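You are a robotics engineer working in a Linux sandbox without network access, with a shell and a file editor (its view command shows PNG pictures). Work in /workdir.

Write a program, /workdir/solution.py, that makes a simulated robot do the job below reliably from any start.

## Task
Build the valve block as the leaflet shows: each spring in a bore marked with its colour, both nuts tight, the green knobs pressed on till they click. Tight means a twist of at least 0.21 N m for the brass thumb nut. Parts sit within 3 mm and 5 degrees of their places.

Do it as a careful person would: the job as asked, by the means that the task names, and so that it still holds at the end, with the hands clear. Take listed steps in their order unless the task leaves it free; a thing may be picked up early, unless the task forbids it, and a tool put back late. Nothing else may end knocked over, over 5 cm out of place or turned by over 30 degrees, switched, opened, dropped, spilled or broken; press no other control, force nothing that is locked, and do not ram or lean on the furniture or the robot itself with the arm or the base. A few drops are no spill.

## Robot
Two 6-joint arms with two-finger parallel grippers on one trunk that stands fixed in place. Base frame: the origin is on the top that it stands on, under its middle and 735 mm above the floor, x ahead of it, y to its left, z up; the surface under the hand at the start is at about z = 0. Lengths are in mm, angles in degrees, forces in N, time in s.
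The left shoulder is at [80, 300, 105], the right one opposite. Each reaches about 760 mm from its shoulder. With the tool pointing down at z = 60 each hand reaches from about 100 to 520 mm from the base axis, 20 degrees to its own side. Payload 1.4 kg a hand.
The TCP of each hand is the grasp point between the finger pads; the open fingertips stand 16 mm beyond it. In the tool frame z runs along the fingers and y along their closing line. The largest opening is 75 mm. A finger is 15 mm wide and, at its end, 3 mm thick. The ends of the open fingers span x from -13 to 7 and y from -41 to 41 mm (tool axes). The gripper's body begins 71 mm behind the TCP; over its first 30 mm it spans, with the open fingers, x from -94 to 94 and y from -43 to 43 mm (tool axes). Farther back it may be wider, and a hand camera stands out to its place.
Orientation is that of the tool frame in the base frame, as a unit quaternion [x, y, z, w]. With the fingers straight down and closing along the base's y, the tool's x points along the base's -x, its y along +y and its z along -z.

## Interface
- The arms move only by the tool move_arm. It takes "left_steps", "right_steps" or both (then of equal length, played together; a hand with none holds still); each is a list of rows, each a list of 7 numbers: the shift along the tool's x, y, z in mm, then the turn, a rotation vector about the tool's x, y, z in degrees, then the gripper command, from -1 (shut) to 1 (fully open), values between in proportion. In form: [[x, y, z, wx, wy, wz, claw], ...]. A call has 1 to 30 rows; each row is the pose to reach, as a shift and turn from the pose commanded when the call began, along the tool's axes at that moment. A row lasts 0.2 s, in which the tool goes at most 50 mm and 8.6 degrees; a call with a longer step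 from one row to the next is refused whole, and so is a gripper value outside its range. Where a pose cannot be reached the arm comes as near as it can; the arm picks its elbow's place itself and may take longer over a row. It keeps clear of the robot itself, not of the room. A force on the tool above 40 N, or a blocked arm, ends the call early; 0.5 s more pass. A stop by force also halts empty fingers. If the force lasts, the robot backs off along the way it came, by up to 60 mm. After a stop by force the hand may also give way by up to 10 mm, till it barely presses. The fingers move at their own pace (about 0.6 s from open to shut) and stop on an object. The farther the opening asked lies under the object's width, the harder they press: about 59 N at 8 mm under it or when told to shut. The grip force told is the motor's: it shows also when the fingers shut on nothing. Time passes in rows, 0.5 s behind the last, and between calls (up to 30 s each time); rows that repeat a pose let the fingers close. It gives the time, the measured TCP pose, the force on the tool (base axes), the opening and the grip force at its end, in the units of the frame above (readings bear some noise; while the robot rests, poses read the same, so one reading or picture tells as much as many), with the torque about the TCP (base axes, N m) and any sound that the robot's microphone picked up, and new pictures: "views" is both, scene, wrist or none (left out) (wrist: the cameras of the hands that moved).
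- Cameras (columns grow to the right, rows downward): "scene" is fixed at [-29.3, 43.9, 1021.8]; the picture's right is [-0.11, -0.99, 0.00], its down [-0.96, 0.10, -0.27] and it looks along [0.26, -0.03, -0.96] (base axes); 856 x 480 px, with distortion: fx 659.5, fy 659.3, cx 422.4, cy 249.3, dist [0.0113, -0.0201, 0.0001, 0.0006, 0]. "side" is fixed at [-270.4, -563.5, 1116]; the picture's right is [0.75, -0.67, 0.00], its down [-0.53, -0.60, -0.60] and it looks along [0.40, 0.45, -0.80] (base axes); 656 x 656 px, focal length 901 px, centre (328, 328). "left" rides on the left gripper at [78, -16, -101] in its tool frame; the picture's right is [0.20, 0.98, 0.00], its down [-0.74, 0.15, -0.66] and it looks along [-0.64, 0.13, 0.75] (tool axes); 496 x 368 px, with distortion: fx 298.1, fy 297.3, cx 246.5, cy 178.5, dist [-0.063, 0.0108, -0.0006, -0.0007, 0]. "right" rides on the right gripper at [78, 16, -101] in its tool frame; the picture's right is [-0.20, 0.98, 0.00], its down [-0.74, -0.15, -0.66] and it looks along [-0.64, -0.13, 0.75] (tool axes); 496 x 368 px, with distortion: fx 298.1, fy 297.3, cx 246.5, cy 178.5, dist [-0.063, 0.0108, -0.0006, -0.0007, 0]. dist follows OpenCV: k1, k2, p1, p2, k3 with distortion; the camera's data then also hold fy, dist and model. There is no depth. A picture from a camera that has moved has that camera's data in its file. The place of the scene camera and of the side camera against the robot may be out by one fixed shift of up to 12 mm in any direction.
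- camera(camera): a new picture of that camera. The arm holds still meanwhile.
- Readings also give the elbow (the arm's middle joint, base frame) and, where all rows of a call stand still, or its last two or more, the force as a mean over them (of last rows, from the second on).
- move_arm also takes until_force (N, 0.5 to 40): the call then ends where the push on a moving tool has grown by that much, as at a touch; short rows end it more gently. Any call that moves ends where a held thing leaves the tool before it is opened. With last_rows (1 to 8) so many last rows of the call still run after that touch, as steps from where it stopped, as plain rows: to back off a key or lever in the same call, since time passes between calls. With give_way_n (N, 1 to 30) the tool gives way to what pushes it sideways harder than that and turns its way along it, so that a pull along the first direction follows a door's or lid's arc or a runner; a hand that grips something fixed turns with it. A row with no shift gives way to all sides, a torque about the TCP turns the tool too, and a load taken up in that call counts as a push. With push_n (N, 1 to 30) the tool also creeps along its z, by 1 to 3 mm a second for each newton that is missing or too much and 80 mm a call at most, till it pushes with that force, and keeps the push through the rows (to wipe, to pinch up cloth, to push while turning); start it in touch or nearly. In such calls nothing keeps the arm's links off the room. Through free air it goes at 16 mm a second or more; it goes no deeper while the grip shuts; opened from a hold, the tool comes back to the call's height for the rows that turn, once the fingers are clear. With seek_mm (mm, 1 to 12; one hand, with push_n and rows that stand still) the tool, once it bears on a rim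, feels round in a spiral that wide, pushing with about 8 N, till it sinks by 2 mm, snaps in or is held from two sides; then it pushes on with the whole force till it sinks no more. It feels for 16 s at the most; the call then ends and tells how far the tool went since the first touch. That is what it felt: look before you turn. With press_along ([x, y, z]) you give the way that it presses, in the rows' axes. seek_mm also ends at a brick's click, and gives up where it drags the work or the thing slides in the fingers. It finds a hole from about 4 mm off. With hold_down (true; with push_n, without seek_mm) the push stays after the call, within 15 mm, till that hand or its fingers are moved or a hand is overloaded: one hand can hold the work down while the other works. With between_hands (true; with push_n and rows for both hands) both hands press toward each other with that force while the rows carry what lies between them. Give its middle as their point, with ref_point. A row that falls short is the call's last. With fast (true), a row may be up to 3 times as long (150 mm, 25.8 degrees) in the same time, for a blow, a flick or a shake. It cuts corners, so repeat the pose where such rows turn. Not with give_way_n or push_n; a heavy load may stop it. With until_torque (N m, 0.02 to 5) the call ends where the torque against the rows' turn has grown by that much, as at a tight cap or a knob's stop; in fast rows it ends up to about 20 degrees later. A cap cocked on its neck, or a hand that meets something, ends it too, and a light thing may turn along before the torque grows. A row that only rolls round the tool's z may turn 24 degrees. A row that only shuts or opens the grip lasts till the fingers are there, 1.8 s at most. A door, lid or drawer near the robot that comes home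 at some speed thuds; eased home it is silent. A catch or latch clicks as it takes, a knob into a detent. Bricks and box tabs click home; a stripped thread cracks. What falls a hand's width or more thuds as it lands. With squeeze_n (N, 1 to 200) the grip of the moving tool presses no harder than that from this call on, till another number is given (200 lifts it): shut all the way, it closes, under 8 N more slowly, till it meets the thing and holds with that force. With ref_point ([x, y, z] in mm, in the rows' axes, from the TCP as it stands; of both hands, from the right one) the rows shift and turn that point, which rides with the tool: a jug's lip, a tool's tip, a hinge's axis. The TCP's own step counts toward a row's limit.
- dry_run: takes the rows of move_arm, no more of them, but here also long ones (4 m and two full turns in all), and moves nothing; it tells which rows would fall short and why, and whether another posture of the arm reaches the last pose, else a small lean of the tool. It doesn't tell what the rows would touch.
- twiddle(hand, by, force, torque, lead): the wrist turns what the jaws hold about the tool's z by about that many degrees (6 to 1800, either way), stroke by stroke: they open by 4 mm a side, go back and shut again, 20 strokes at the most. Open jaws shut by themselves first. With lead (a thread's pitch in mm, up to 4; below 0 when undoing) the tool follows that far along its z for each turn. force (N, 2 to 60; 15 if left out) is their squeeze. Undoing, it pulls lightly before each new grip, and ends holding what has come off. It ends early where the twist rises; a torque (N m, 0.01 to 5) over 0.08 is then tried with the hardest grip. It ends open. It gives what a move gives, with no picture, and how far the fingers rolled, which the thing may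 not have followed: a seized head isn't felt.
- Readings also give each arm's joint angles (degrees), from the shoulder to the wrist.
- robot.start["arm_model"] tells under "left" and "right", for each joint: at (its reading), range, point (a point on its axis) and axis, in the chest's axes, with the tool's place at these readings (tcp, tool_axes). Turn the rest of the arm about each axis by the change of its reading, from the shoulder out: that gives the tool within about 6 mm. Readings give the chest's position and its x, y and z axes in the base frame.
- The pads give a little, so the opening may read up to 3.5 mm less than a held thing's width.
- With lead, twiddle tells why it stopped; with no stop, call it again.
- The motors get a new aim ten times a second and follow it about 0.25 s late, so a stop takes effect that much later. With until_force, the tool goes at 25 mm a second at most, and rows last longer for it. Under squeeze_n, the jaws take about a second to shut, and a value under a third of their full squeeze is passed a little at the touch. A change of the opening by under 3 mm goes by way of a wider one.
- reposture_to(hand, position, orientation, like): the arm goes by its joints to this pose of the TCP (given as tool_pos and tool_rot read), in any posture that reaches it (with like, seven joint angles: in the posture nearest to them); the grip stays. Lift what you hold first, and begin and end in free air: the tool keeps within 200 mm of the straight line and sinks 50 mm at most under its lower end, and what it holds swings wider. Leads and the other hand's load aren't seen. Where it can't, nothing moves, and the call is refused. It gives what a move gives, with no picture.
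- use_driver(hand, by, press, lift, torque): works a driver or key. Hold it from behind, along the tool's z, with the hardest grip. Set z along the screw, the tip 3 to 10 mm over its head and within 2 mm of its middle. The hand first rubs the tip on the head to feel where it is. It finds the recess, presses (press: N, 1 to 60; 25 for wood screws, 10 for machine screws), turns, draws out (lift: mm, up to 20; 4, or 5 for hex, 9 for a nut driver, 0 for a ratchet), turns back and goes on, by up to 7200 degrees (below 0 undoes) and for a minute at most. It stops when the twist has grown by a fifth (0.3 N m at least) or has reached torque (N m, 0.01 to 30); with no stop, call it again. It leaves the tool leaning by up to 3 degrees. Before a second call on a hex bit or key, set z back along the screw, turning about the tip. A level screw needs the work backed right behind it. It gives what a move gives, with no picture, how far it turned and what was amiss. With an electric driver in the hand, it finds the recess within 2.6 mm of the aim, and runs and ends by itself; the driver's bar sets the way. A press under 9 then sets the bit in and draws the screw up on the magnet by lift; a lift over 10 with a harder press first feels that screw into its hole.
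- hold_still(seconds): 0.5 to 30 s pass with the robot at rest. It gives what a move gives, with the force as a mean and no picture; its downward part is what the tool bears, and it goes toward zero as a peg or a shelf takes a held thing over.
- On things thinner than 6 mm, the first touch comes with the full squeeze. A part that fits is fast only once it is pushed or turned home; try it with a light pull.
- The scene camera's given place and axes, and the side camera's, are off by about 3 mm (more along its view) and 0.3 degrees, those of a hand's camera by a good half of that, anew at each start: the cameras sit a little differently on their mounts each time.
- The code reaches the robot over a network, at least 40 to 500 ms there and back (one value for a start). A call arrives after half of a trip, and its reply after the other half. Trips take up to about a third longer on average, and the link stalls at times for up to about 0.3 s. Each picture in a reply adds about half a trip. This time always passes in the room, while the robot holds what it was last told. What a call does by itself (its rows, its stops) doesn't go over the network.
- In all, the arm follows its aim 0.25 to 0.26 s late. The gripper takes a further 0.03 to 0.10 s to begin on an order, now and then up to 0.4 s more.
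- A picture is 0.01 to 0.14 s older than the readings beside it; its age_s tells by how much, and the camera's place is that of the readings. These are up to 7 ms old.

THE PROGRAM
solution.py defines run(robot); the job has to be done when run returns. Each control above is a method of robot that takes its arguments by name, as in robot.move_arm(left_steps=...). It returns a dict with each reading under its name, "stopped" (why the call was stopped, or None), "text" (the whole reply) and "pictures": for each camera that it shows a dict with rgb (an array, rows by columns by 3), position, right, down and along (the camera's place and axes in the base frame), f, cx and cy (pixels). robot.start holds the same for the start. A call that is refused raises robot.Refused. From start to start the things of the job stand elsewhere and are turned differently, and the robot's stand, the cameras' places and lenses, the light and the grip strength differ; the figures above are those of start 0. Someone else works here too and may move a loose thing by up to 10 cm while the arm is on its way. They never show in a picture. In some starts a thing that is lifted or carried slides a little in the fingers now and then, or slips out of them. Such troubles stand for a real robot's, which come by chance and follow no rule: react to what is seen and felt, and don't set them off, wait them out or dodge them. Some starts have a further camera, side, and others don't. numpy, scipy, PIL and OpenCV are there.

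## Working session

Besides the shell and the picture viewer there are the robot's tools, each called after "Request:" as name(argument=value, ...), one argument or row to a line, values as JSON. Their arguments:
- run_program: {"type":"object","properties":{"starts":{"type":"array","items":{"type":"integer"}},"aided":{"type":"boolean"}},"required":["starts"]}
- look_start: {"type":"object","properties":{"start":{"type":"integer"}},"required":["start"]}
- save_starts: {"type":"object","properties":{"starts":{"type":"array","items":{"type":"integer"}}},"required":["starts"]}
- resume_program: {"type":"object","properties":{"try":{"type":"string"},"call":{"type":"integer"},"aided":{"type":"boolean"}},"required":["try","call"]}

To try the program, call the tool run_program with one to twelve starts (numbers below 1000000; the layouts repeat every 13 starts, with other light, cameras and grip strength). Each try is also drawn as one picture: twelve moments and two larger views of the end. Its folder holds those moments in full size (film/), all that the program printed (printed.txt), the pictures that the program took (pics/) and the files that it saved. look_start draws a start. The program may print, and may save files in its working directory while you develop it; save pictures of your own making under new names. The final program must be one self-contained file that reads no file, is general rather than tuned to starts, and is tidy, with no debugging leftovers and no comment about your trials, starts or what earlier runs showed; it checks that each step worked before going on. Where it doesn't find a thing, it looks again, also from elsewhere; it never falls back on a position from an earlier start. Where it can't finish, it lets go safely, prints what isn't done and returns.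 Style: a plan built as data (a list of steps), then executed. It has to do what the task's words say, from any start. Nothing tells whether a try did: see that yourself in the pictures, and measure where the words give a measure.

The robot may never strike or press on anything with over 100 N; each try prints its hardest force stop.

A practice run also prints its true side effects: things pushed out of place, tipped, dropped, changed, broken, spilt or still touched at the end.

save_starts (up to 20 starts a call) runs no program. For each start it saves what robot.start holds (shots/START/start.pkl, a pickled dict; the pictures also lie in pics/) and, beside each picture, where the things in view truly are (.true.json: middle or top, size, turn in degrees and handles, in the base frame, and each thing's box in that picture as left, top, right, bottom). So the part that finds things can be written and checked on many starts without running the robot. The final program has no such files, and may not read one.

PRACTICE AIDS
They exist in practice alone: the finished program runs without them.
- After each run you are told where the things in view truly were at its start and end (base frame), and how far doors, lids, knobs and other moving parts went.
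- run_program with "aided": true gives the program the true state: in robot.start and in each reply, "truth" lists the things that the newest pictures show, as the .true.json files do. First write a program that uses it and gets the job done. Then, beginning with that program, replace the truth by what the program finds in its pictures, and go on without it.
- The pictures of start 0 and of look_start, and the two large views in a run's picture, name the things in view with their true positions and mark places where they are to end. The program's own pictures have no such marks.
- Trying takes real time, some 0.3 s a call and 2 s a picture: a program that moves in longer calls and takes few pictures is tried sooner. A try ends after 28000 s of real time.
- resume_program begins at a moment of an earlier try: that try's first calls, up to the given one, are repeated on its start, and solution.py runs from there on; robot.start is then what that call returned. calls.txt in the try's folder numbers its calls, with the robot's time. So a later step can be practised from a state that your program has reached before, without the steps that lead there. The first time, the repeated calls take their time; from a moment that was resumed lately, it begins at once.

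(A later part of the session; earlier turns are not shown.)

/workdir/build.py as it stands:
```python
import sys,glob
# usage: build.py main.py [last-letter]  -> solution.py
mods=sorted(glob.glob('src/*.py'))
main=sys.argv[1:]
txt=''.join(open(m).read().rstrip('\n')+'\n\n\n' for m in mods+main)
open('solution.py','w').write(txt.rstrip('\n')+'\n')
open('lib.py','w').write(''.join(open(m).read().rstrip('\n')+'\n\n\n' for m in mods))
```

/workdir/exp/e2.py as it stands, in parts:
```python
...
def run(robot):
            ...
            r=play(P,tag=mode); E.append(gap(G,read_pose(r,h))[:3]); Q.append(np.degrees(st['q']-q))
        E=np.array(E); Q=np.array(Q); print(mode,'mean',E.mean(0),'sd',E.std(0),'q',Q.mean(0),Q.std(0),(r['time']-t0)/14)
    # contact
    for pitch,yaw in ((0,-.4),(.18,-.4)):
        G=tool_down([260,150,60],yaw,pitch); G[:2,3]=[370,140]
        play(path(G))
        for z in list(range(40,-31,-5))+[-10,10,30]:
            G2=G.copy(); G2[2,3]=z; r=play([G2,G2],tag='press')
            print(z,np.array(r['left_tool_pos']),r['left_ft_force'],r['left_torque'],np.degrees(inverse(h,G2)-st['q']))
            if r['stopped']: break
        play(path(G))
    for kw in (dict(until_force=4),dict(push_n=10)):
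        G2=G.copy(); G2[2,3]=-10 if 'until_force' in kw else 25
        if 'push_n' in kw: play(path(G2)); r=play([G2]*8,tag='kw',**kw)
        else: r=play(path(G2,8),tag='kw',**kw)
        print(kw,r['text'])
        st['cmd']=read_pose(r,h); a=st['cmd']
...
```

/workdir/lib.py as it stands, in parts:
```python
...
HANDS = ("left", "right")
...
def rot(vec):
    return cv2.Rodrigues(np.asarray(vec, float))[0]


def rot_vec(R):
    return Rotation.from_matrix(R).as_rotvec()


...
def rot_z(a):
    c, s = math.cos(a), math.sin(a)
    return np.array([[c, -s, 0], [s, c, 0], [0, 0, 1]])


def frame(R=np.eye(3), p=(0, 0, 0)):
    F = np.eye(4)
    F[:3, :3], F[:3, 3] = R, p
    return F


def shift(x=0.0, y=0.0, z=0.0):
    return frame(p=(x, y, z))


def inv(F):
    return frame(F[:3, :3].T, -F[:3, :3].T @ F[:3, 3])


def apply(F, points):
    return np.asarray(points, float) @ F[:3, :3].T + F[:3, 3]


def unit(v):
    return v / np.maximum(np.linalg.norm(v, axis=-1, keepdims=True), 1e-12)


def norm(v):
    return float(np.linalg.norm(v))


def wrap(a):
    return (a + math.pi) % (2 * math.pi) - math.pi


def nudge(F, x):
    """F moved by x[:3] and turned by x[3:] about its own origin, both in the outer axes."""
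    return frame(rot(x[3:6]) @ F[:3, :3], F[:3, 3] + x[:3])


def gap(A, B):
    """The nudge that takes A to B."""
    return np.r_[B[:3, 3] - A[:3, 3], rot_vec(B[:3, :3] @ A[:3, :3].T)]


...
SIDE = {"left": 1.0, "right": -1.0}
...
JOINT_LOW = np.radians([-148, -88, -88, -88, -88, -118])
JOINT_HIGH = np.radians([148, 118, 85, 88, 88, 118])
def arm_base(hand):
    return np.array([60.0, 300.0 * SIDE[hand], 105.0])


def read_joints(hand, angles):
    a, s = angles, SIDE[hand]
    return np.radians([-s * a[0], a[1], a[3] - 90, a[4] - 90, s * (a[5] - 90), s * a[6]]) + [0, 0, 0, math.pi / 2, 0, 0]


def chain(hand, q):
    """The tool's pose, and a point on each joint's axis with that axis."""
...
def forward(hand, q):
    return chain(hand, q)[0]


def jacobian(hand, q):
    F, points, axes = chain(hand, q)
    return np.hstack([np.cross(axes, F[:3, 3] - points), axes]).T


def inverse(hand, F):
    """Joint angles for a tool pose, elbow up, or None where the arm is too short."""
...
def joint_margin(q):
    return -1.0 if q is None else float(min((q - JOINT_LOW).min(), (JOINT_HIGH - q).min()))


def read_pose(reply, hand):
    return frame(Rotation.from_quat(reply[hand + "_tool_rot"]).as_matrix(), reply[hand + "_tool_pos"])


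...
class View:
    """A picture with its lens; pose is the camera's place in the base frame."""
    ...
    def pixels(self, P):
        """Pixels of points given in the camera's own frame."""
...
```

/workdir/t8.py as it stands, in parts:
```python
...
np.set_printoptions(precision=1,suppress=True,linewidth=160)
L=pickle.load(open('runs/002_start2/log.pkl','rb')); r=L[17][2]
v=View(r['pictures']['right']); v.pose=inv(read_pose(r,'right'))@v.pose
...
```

```bash
cd /workdir; cat > t9.py <<'E'
from lib import *
import pickle
np.set_printoptions(precision=1,suppress=True,linewidth=160)
S=pickle.load(open('shots/0/start.pkl','rb'))
for h in HANDS:
    M=inv(read_pose(S,h))@View(S['pictures'][h]).pose
    for s in (1,-1):
      for rad in (180,260,340):
        best=None
        for roll in range(90,180,5):
          for H in range(280,460,10):
            C=frame(rot_z(np.radians(s*roll))@np.array([[0,1,0],[1,0,0],[0,0,-1.]]),arm_base(h)*[1,1,0]+[rad,0,H])
            q=inverse(h,C@inv(M))
            if joint_margin(q)>0.05 and (best is None or H>best[1]): best=(s*roll,H,np.degrees(q),(C@inv(M))[:3,3]-arm_base(h)*[1,1,0])
        print(h,rad,best)
E
python3 t9.py
```

```text
left 180 (160, 380, array([ 43.8, -44.7,  28.6,  85.1, -36.2, 111.3]), array([187.4,  -2. , 252.5]))
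left 260 (145, 440, array([ 28.6, -19.6,   3.8,  84.7, -36.1, 111.6]), array([266.7,  -3.8, 312.5]))
left 340 (140, 450, array([ 21. ,  -2.3, -12.1,  81.4, -35.1, 114.5]), array([346.3,  -4.4, 322.5]))
left 180 (-145, 320, array([ -46.9,  -42.6,   41.8,   83.8,   40.6, -112.5]), array([185.9,   4.9, 192.5]))
left 260 (-130, 380, array([ -30.1,  -18.1,   16.5,   83. ,   40.4, -114.8]), array([264.4,   6.3, 252.5]))
left 340 (-120, 390, array([ -22.8,    3.3,   -4.3,   84.8,   40.7, -111.3]), array([343.3,   7. , 262.5]))
right 180 (145, 320, array([ 47.5, -42.4,  42. ,  83.8, -40.8, 111.7]), array([185.8,  -3.9, 191.6]))
right 260 (130, 390, array([ 30.4, -17.4,  14. ,  85. , -40.5, 114.4]), array([264.6,  -5.3, 261.6]))
right 340 (120, 390, array([ 23. ,   3.4,  -4.1,  84.6, -40.8, 111. ]), array([343.6,  -6. , 261.6]))
right 180 (-160, 370, array([ -44.2,  -46.1,   31.6,   83.7,   36.4, -111.1]), array([186.5,   2.5, 241.6]))
right 260 (-145, 440, array([ -28.7,  -19.9,    4.2,   84.6,   36.3, -111.6]), array([265.6,   4.1, 311.6]))
right 340 (-140, 450, array([ -21.1,   -2.6,  -11.5,   81.2,   35.3, -114.6]), array([345.3,   4.6, 321.6]))
```

```bash
cd /workdir; cat > src/c_space.py <<'E'
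# ---------------------------------------------------------------- room to move

def solid(F, hx, hy, hz, round_by=0.0):
    """A box about F with half sizes hx, hy, hz, grown in its x-y plane by round_by (so also a cylinder)."""
    return np.r_[F[:3, :3].ravel(), F[:3, 3], hx, hy, hz, round_by]


def rod(a, b, radius):
    a, b = np.asarray(a, float), np.asarray(b, float)
    return solid(frame(axes_along(b - a), (a + b) / 2), 0, 0, norm(b - a) / 2, radius)


def axes_along(z):
    z = unit(np.asarray(z, float))
    x = unit(np.cross((0.0, 1.0, 0.0) if abs(z[1]) < 0.9 else (1.0, 0.0, 0.0), z))
    return np.array([x, np.cross(z, x), z]).T


def distances(points, solids):
    """Signed distance of each point from the nearest solid."""
    if not len(solids):
        return np.full(len(points), 1e3)
    S = np.asarray(solids)
    local = np.abs((points[None] - S[:, None, 9:12]) @ S[:, :9].reshape(-1, 3, 3)) - S[:, None, 12:15]
    x, y, z = local[..., 0], local[..., 1], local[..., 2]
    flat = np.hypot(np.maximum(x, 0), np.maximum(y, 0)) + np.minimum(np.maximum(x, y), 0) - S[:, 15:]
    return (np.hypot(np.maximum(flat, 0), np.maximum(z, 0)) + np.minimum(np.maximum(flat, z), 0)).min(0)


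def near_solids(solids, centre, reach):
    S = np.asarray(solids).reshape(-1, 16)
    return S[np.linalg.norm(S[:, 9:12] - centre, axis=1) - np.linalg.norm(S[:, 12:15], axis=1) - S[:, 15] < reach]


FULL_OPENING = 75.0
# A finger's cross sections in the tool frame: z, front x, back x, thickness.
FINGER = np.array([(16, 6, -7, 3), (9, 7, -13, 4), (0, 7, -19, 5.5), (-10, 7, -25, 7.5), (-20, 7, -30, 11.5),
                   (-31, 7, -36, 16), (-42, 8, -44, 20), (-53, 8, -60, 24), (-62, 9, -94, 24)], float)
FINGER_POINTS = np.array([(x, y, z) for z, front, back, thick in FINGER for y in (0.0, thick)
                          for x in np.linspace(front, back, int((front - back) / 9) + 2)])
BODY_POINTS = np.array([(x, y, -71) for x in (10, -25, -60, -94) for y in (-43, 0, 43)], float)
MAST = [rod((0, 0, 0), (0, 0, 100), 58), rod((0, -4, 100), (-220, -8, 700), 30)]


def hand_balls(hand, width):
    """Balls (x, y, z, radius) in the tool frame that stand for the fingers, the gripper's body and the camera."""
    one = FINGER_POINTS + (0, width / 2, 0)
    points = np.vstack([one, one * (1, -1, 1), BODY_POINTS])
    y = -16 * SIDE[hand]
    return np.vstack([np.c_[points, np.zeros(len(points))],
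                      [(86, y, -110, 19), (50, y / 2, -112, 9), (-44, 0, -110, 36), (-80, 0, -92, 20)]])


def link_balls(hand, q):
    """Balls in the base frame for the wrist and the forearm."""
    _, p, axes = chain(hand, q)
    along = [p[2] + (p[3] - p[2]) * t for t in (0.0, 0.35, 0.7, 1.0)]
    return np.c_[np.array(along + [p[4], p[4] + 68 * axes[4]]), (50, 42, 42, 45, 40, 46)]


def own_solids(hand, q):
    _, p, _ = chain(hand, q)
    return [rod(p[0] * (1, 1, 0), p[0] + (0, 0, 35), 52), rod(p[1], p[2], 38)]


def arm_solids(hand, q):
    F, p, axes = chain(hand, q)
    return own_solids(hand, q) + [rod(p[2], p[3], 50), rod(p[3], p[4] + 80 * axes[4], 50),
                                  solid(F @ shift(0, 0, -80), 100, 65, 100)]


def gripper_mask(view, mount, width, margin=4):
    """1 where the hand's camera looks past its own gripper."""
    mask = np.zeros(view.rgb.shape[:2], np.uint8)
    to_camera = inv(mount)
    pieces = [[(x, y, z) for x in (11, -60) for y in (-46, 46) for z in (-61, -100)]]
    for s in (1, -1):
        for a, b in zip(FINGER[:-1], FINGER[1:]):
            pieces.append([(x, s * (width / 2 + y), z) for z, front, back, thick in (a, b)
                           for x in (front, max(back + 3, -45)) for y in (0, thick - 0.5)])
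    for piece in pieces:
        uv = view.pixels(apply(to_camera, piece))
        cv2.fillConvexPoly(mask, cv2.convexHull(np.round(uv).astype(np.int32)), 1)
    return 1.0 - cv2.dilate(mask, cv2.getStructuringElement(cv2.MORPH_ELLIPSE, (2 * margin + 1,) * 2)).astype(np.float32)
E
cat > src/d_arm.py <<'E'
# ---------------------------------------------------------------- one arm

FRICTION_BAND = np.radians([0.24, 0.72, 0.58, 0.38, 0.36, 0.41])
JOINT_STIFFNESS = np.array([80.0, 80.0, 80.0, 10.0, 10.0, 10.0]) * 1000


class Trouble(Exception):
    """A step did not work."""


class Arm:
    """Keeps the commanded pose and maps between true poses and what the motors read."""

    def __init__(self, robot, hand):
        self.robot, self.hand = robot, hand
        self.offset = np.zeros(6)
        self.given_mount = inv(read_pose(robot.start, hand)) @ View(robot.start["pictures"][hand]).pose
        self.mount = self.given_mount
        self.command = read_pose(robot.start, hand)
        self.lead = np.zeros(6)
        self.opening = FULL_OPENING
        self.held, self.grip = None, None
        self.take_readings(robot.start)

    def take_readings(self, reply):
        pose, angles = read_pose(reply, self.hand), read_joints(self.hand, reply[self.hand + "_joint angles"])
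        pose[:3, :3] = rot(0.6 * gap(pose, forward(self.hand, angles))[3:]) @ pose[:3, :3]
        q = inverse(self.hand, pose)
        self.read = angles if q is None else angles + wrap(q - angles)
        self.width = reply[self.hand + "_width"]
        self.reply = reply

    @property
    def q(self):
        return self.read + self.offset

    @property
    def pose(self):
        return forward(self.hand, self.q)

    def solve(self, F, margin=0.025):
        """True joint angles for a true pose, or None if the joints don't allow it."""
        q = inverse(self.hand, F)
        return q if q is not None and joint_margin(q - self.offset) > margin else None

    def line(self, goal, step=15.0, start=None):
        """Joint angles along the straight way to a pose."""
        start = self.pose if start is None else start
        d = gap(start, goal)
        n = int(max(norm(d[:3]) / step, norm(d[3:]) / (step * 0.004))) + 1
        path = [self.solve(nudge(start, d * k / n), 0.0) for k in range(1, n + 1)]
        return None if any(q is None for q in path) else path

    def sweep(self, goal, start=None):
        """Joint angles along the joints' own way to a posture, eased at both ends."""
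        start = self.q if start is None else start
        poses = [forward(self.hand, start + (goal - start) * t) for t in np.linspace(0, 1, 9)]
        steps = np.array([gap(a, b) for a, b in zip(poses, poses[1:])])
        size = 8 * max(np.linalg.norm(steps[:, :3], axis=1).max() / 36, np.linalg.norm(steps[:, 3:], axis=1).max() / 0.105)
        pace = np.ones(int(size) + 1) if size < 1.5 else np.r_[0.5, np.ones(int(size)), 0.5]
        return [start + (goal - start) * t for t in np.cumsum(pace) / pace.sum()]

    def aims(self, path, push):
        """What to tell the motors so that the soft, rubbing joints follow the path and press down by push."""
        out, last = [], self.q
        weight = self.held.weight if self.held else 0.0
        for q, force in zip(path, np.broadcast_to(push, len(path))):
            self.lead = np.clip(self.lead + (q - last) / 0.002, -1, 1)
            spring = jacobian(self.hand, q)[2] * (weight - force) / JOINT_STIFFNESS
            aim = q - self.offset + FRICTION_BAND * self.lead + spring
            out.append(forward(self.hand, np.clip(aim, JOINT_LOW + 0.002, JOINT_HIGH - 0.002)))
            last = q
        return out

    def play(self, poses, look=False, **options):
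        """Sends poses as the motors are to read them; gives the last reply."""
        rows, last = [], self.command
        for pose in poses:
            d = gap(last, pose)
            n = int(max(norm(d[:3]) / 47, norm(d[3:]) / 0.14)) + 1
            rows += [nudge(last, d * k / n) for k in range(1, n + 1)]
            last = pose
        claw = 2 * self.opening / FULL_OPENING - 1
        while rows:
            n = 1
            while n < min(30, len(rows)) and norm(gap(self.command, rows[n])[3:]) < 2.6:
                n += 1
            part, rows = rows[:n], rows[n:]
            steps = [inv(self.command) @ pose for pose in part]
            steps = [[float(a) for a in (*D[:3, 3], *np.degrees(rot_vec(D[:3, :3])), claw)] for D in steps]
            views = "wrist" if look and not rows else "none"
            reply = self.robot.move_arm(**{self.hand + "_steps": steps}, views=views, **options)
            self.take_readings(reply)
            self.command = part[-1]
            if reply["stopped"] or "out of reach" in reply["text"]:
                self.regain_command()
                raise Trouble("the %s arm was stopped: %s" % (self.hand, reply["stopped"] or "out of reach"))
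        return self.reply

    def regain_command(self):
        """After the robot has moved by itself, sets its commanded pose to where the tool stands."""
        self.command, self.lead = forward(self.hand, self.read), np.zeros(6)
        try:
            self.take_readings(self.robot.reposture_to(
                hand=self.hand, position=[float(a) for a in self.command[:3, 3]],
                orientation=[float(a) for a in Rotation.from_matrix(self.command[:3, :3]).as_quat()]))
        except self.robot.Refused:
            pass

    def follow(self, path, push=0.0, look=False, **options):
        """Moves along a path of true joint angles; with look, gives the picture at its end."""
        if path is None:
            raise Trouble("the %s arm cannot go that way" % self.hand)
        aims = self.aims(path, push)
        reply = self.play(aims + aims[-1:] * look, look, **options)
        return self.view(reply["pictures"][self.hand]) if look else None

    def look(self):
        reply = self.robot.camera(camera=self.hand)
        return self.view(reply["pictures"][self.hand])

    def view(self, picture):
        view = View(picture, self.pose @ self.mount)
        view.arm, view.read = self, self.read
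        view.free = gripper_mask(view, self.mount, self.width)
        return view
E
cat > exp/dev.py <<'E'
import pickle, traceback, zlib
np.set_printoptions(precision=2,suppress=True,linewidth=170)
class Logged:
    def __init__(self,robot):
        self.robot=robot; self.start=robot.start; self.Refused=robot.Refused; self.n=0
        self.f=open('log.pkl','wb'); self.put('start',{},robot.start)
    def put(self,name,kw,r):
        pickle.dump((name,kw,r),self.f); self.f.flush()
    def __getattr__(self,name):
        fn=getattr(self.robot,name)
        def call(**kw):
            r=fn(**kw); self.n+=1; self.put(name,kw,r); return r
        return call
E
cat > exp/e3.py <<'E'
def run(robot):
    t0=time.time()
    robot=Logged(robot)
    arms={h:Arm(robot,h) for h in HANDS}
    def post(h,az,p):
        s=SIDE[h]; return np.radians(np.array([az,*p])*[s,1,1,1,s,s])
    NEAR=(-34,26,82,-36,105); FAR=(-2,0,82,-35,105)
    for h,a in arms.items():
        a.opening=2
        q=a.q.copy(); q[1:4]=np.radians([-5,8,80]); a.follow(a.sweep(q))
        a.follow(a.sweep(post(h,100,NEAR)))
    for h,a in arms.items():
        for az in (100,70,40,10,-20,-45,-68):
            a.follow(a.sweep(post(h,az,FAR)),look=True)
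        for az in (-78,-45,-10,30,70,115):
            a.follow(a.sweep(post(h,az,NEAR)),look=True)
    r=robot.camera(camera='scene'); print(r['text'][:200], time.time()-t0)
E
python3 build.py exp/dev.py exp/e3.py
```

```text
(no output)
```

Request:
run_program(
  starts=[0],
)

```text
start 0: the program ran to its end; ended at 78 s after 33 calls; force stops 0; side effects: none; picture: runs/007_start0/film.png
truly, at the start (base frame, mm): valve liner middle [322.0, 127.0, 22.0], turned -74.0 degrees; valve spring middle [230.0, -148.0, 29.0], turned -95.0 degrees; valve spool middle [286.0, -114.0, 37.0], turned -95.0 degrees; valve liner middle [376.0, -85.0, 22.0], turned 2.0 degrees; valve spring middle [234.0, -109.0, 29.0], turned -95.0 degrees; valve spool middle [282.0, -153.0, 37.0], turned -95.0 degrees; valve liner middle [226.0, 389.0, 22.0], turned -151.0 degrees; valve spring middle [227.0, -188.0, 29.0], turned -95.0 degrees; valve spool middle [278.0, -193.0, 37.0], turned -95.0 degrees; valve liner middle [307.0, 34.0, 22.0], turned -86.0 degrees; valve spring middle [223.0, -228.0, 29.0], turned -95.0 degrees; valve spool middle [275.0, -233.0, 37.0], turned -95.0 degrees; fibre gasket middle [297.0, 285.0, 15.0], turned -92.0 degrees; valve cover middle [238.0, 251.0, 21.0], turned 178.0 degrees; spool knob middle [224.0, 231.0, 8.0], turned -61.0 degrees; spool knob middle [-17.0, -150.0, 8.0], turned -164.0 degrees
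truly, at the end (base frame, mm): valve liner middle [322.0, 127.0, 22.0], turned -74.0 degrees; valve spring middle [230.0, -148.0, 29.0], turned -95.0 degrees; valve spool middle [286.0, -114.0, 37.0], turned -95.0 degrees; valve liner middle [376.0, -85.0, 22.0], turned 2.0 degrees; valve spring middle [234.0, -109.0, 29.0], turned -95.0 degrees; valve spool middle [282.0, -153.0, 37.0], turned -95.0 degrees; valve liner middle [226.0, 389.0, 22.0], turned -151.0 degrees; valve spring middle [227.0, -188.0, 29.0], turned -95.0 degrees; valve spool middle [278.0, -193.0, 37.0], turned -95.0 degrees; valve liner middle [307.0, 34.0, 22.0], turned -86.0 degrees; valve spring middle [223.0, -228.0, 29.0], turned -95.0 degrees; valve spool middle [275.0, -233.0, 37.0], turned -95.0 degrees; fibre gasket middle [297.0, 285.0, 15.0], turned -92.0 degrees; valve cover middle [238.0, 251.0, 21.0], turned 178.0 degrees; spool knob middle [224.0, 231.0, 8.0], turned -61.0 degrees; spool knob middle [-17.0, -150.0, 8.0], turned -164.0 degrees
taken 51.243374824523926
```

```bash
cd /workdir; cat > dv.py <<'E'
from lib import *
import pickle,glob,os
np.set_printoptions(precision=2,suppress=True,linewidth=170)
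def load(d):
    if isinstance(d,int): d=glob.glob(f'runs/{d:03d}_*')[0]
    out=[]
    with open(d+'/log.pkl','rb') as f:
        while True:
            try: out.append(pickle.load(f))
            except Exception: return out
class Fake:
    def __init__(s,start): s.start=start
def views_of(L):
    arms={h:Arm(Fake(L[0][2]),h) for h in HANDS}; V=[]
    for n,(name,kw,r) in enumerate(L):
        if 'left_tool_pos' in r:
            for a in arms.values(): a.take_readings(r)
        for h in HANDS:
            if n and h in r.get('pictures',{}):
                v=arms[h].view(r['pictures'][h]); v.n=n; v.width=arms[h].width; V.append(v)
    return arms,V
def sheet(ims,name='v/a.png',cols=4,scale=1):
    ims=[np.clip(i,0,255).astype(np.uint8) for i in ims]; ims=[cv2.cvtColor(i,cv2.COLOR_GRAY2RGB) if i.ndim==2 else i for i in ims]
    ims+=[ims[0]*0]*(-len(ims)%cols)
    W=np.vstack([np.hstack(ims[i:i+cols]) for i in range(0,len(ims),cols)])
    if scale!=1: W=cv2.resize(W,None,fx=scale,fy=scale,interpolation=cv2.INTER_AREA if scale<1 else cv2.INTER_CUBIC)
    cv2.imwrite(name,W[...,::-1])
def label(im,t,at=(4,14),c=(255,255,0)):
    im=np.ascontiguousarray(np.clip(im,0,255).astype(np.uint8)); cv2.putText(im,str(t),at,0,.5,c,1); return im
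E
python3 -c "
from dv import *
arms,V=views_of(load(7))
ims=[]
for v in V:
    im=v.rgb.copy(); im[cv2.Canny((v.free*255).astype(np.uint8),50,100)>0]=(0,255,255); ims.append(label(im,v.n))
sheet(ims[:25],cols=5,scale=.78)
"
```

```text
(no output)
```

View /workdir/v/a.png

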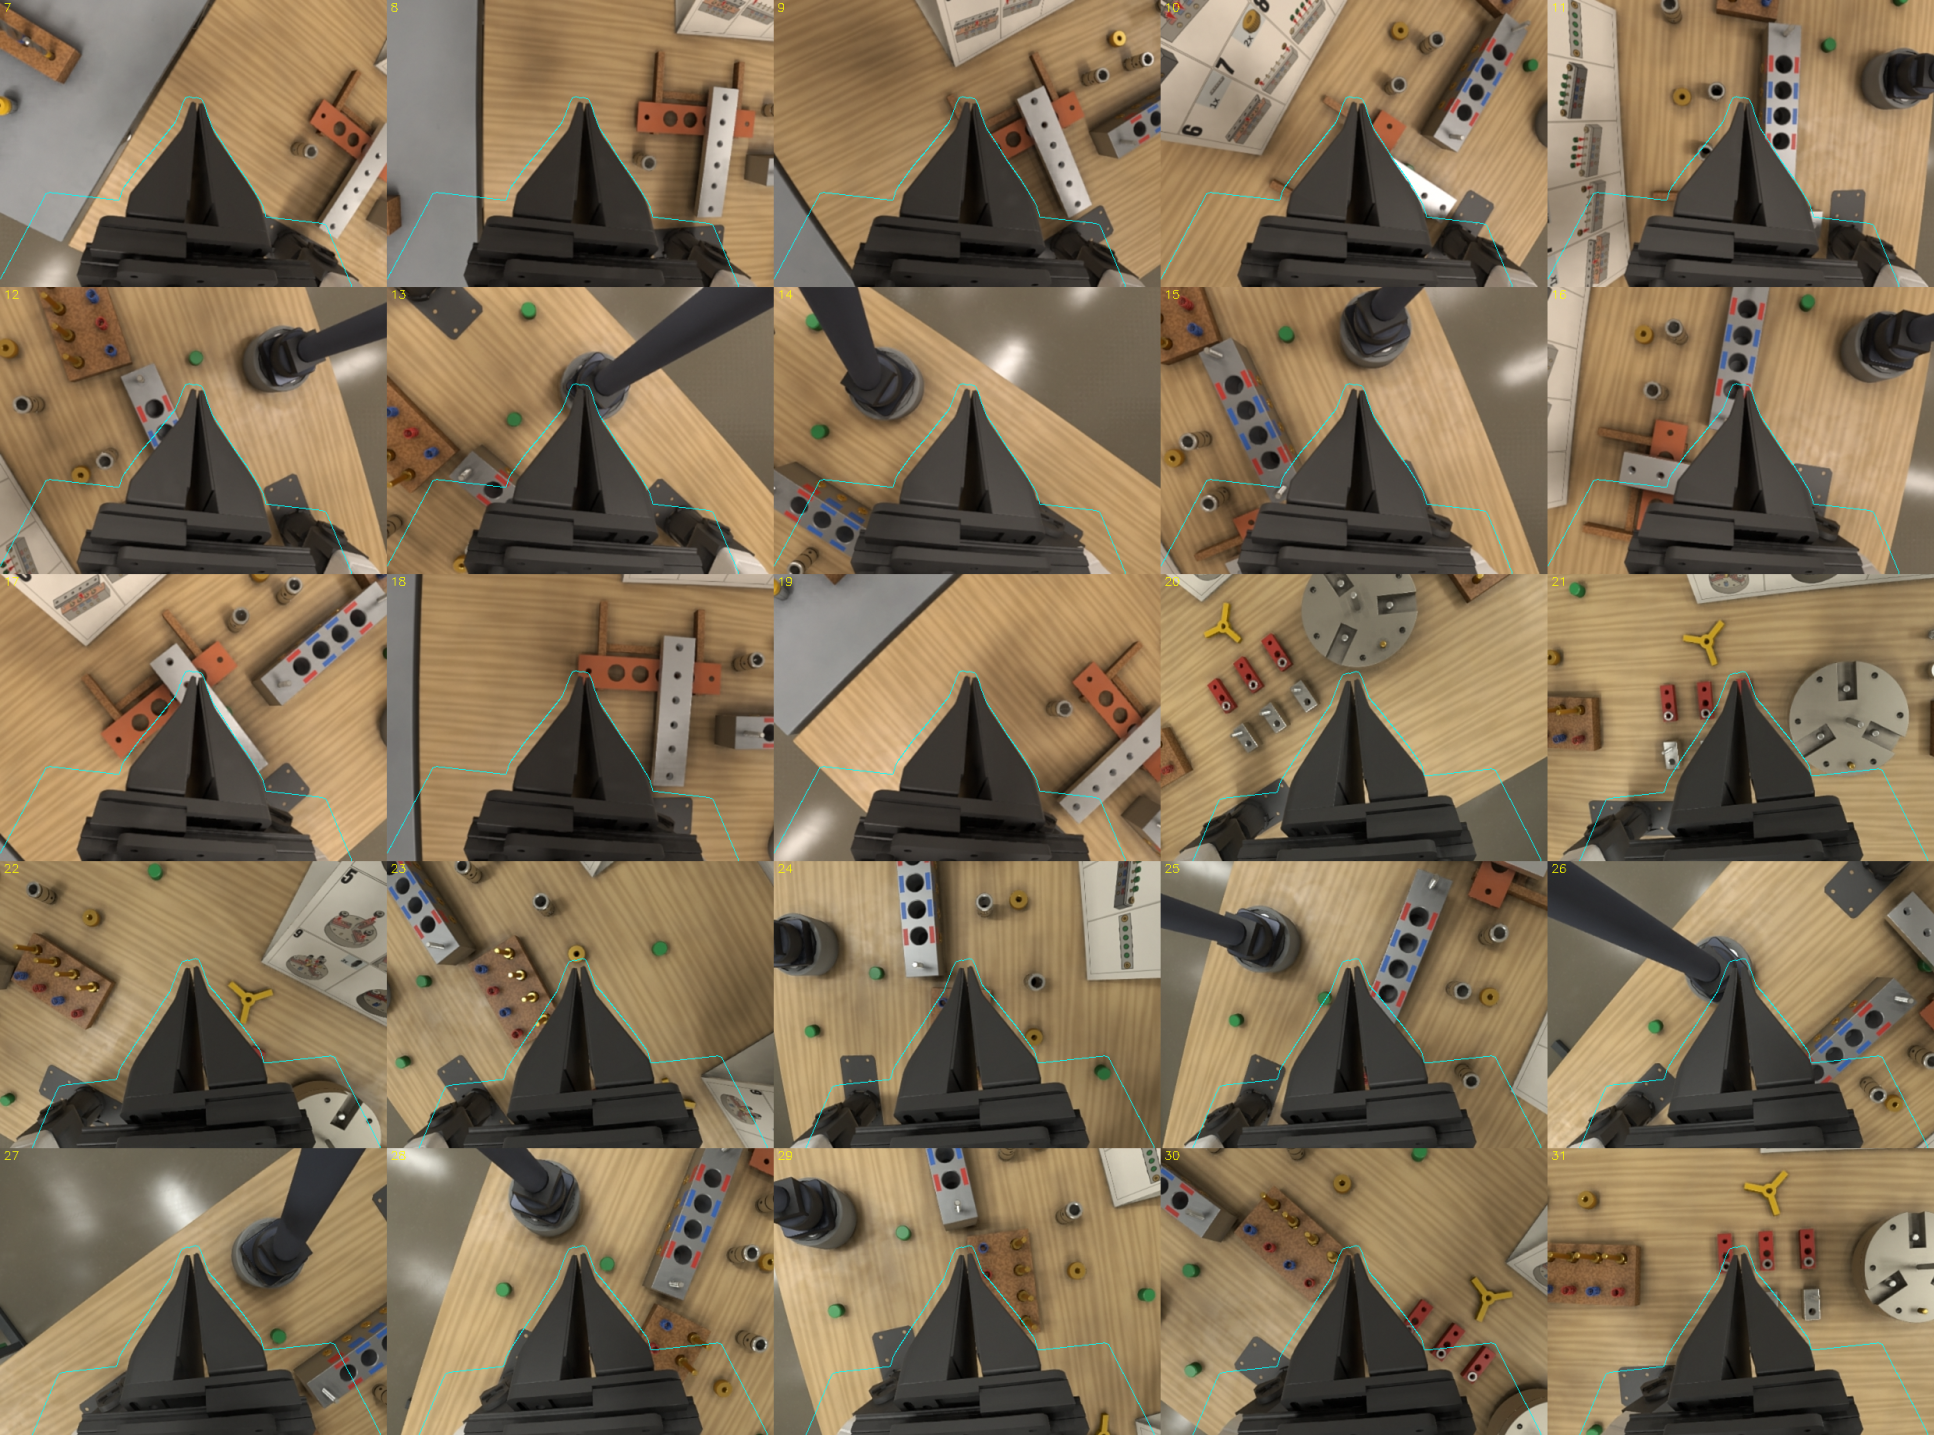

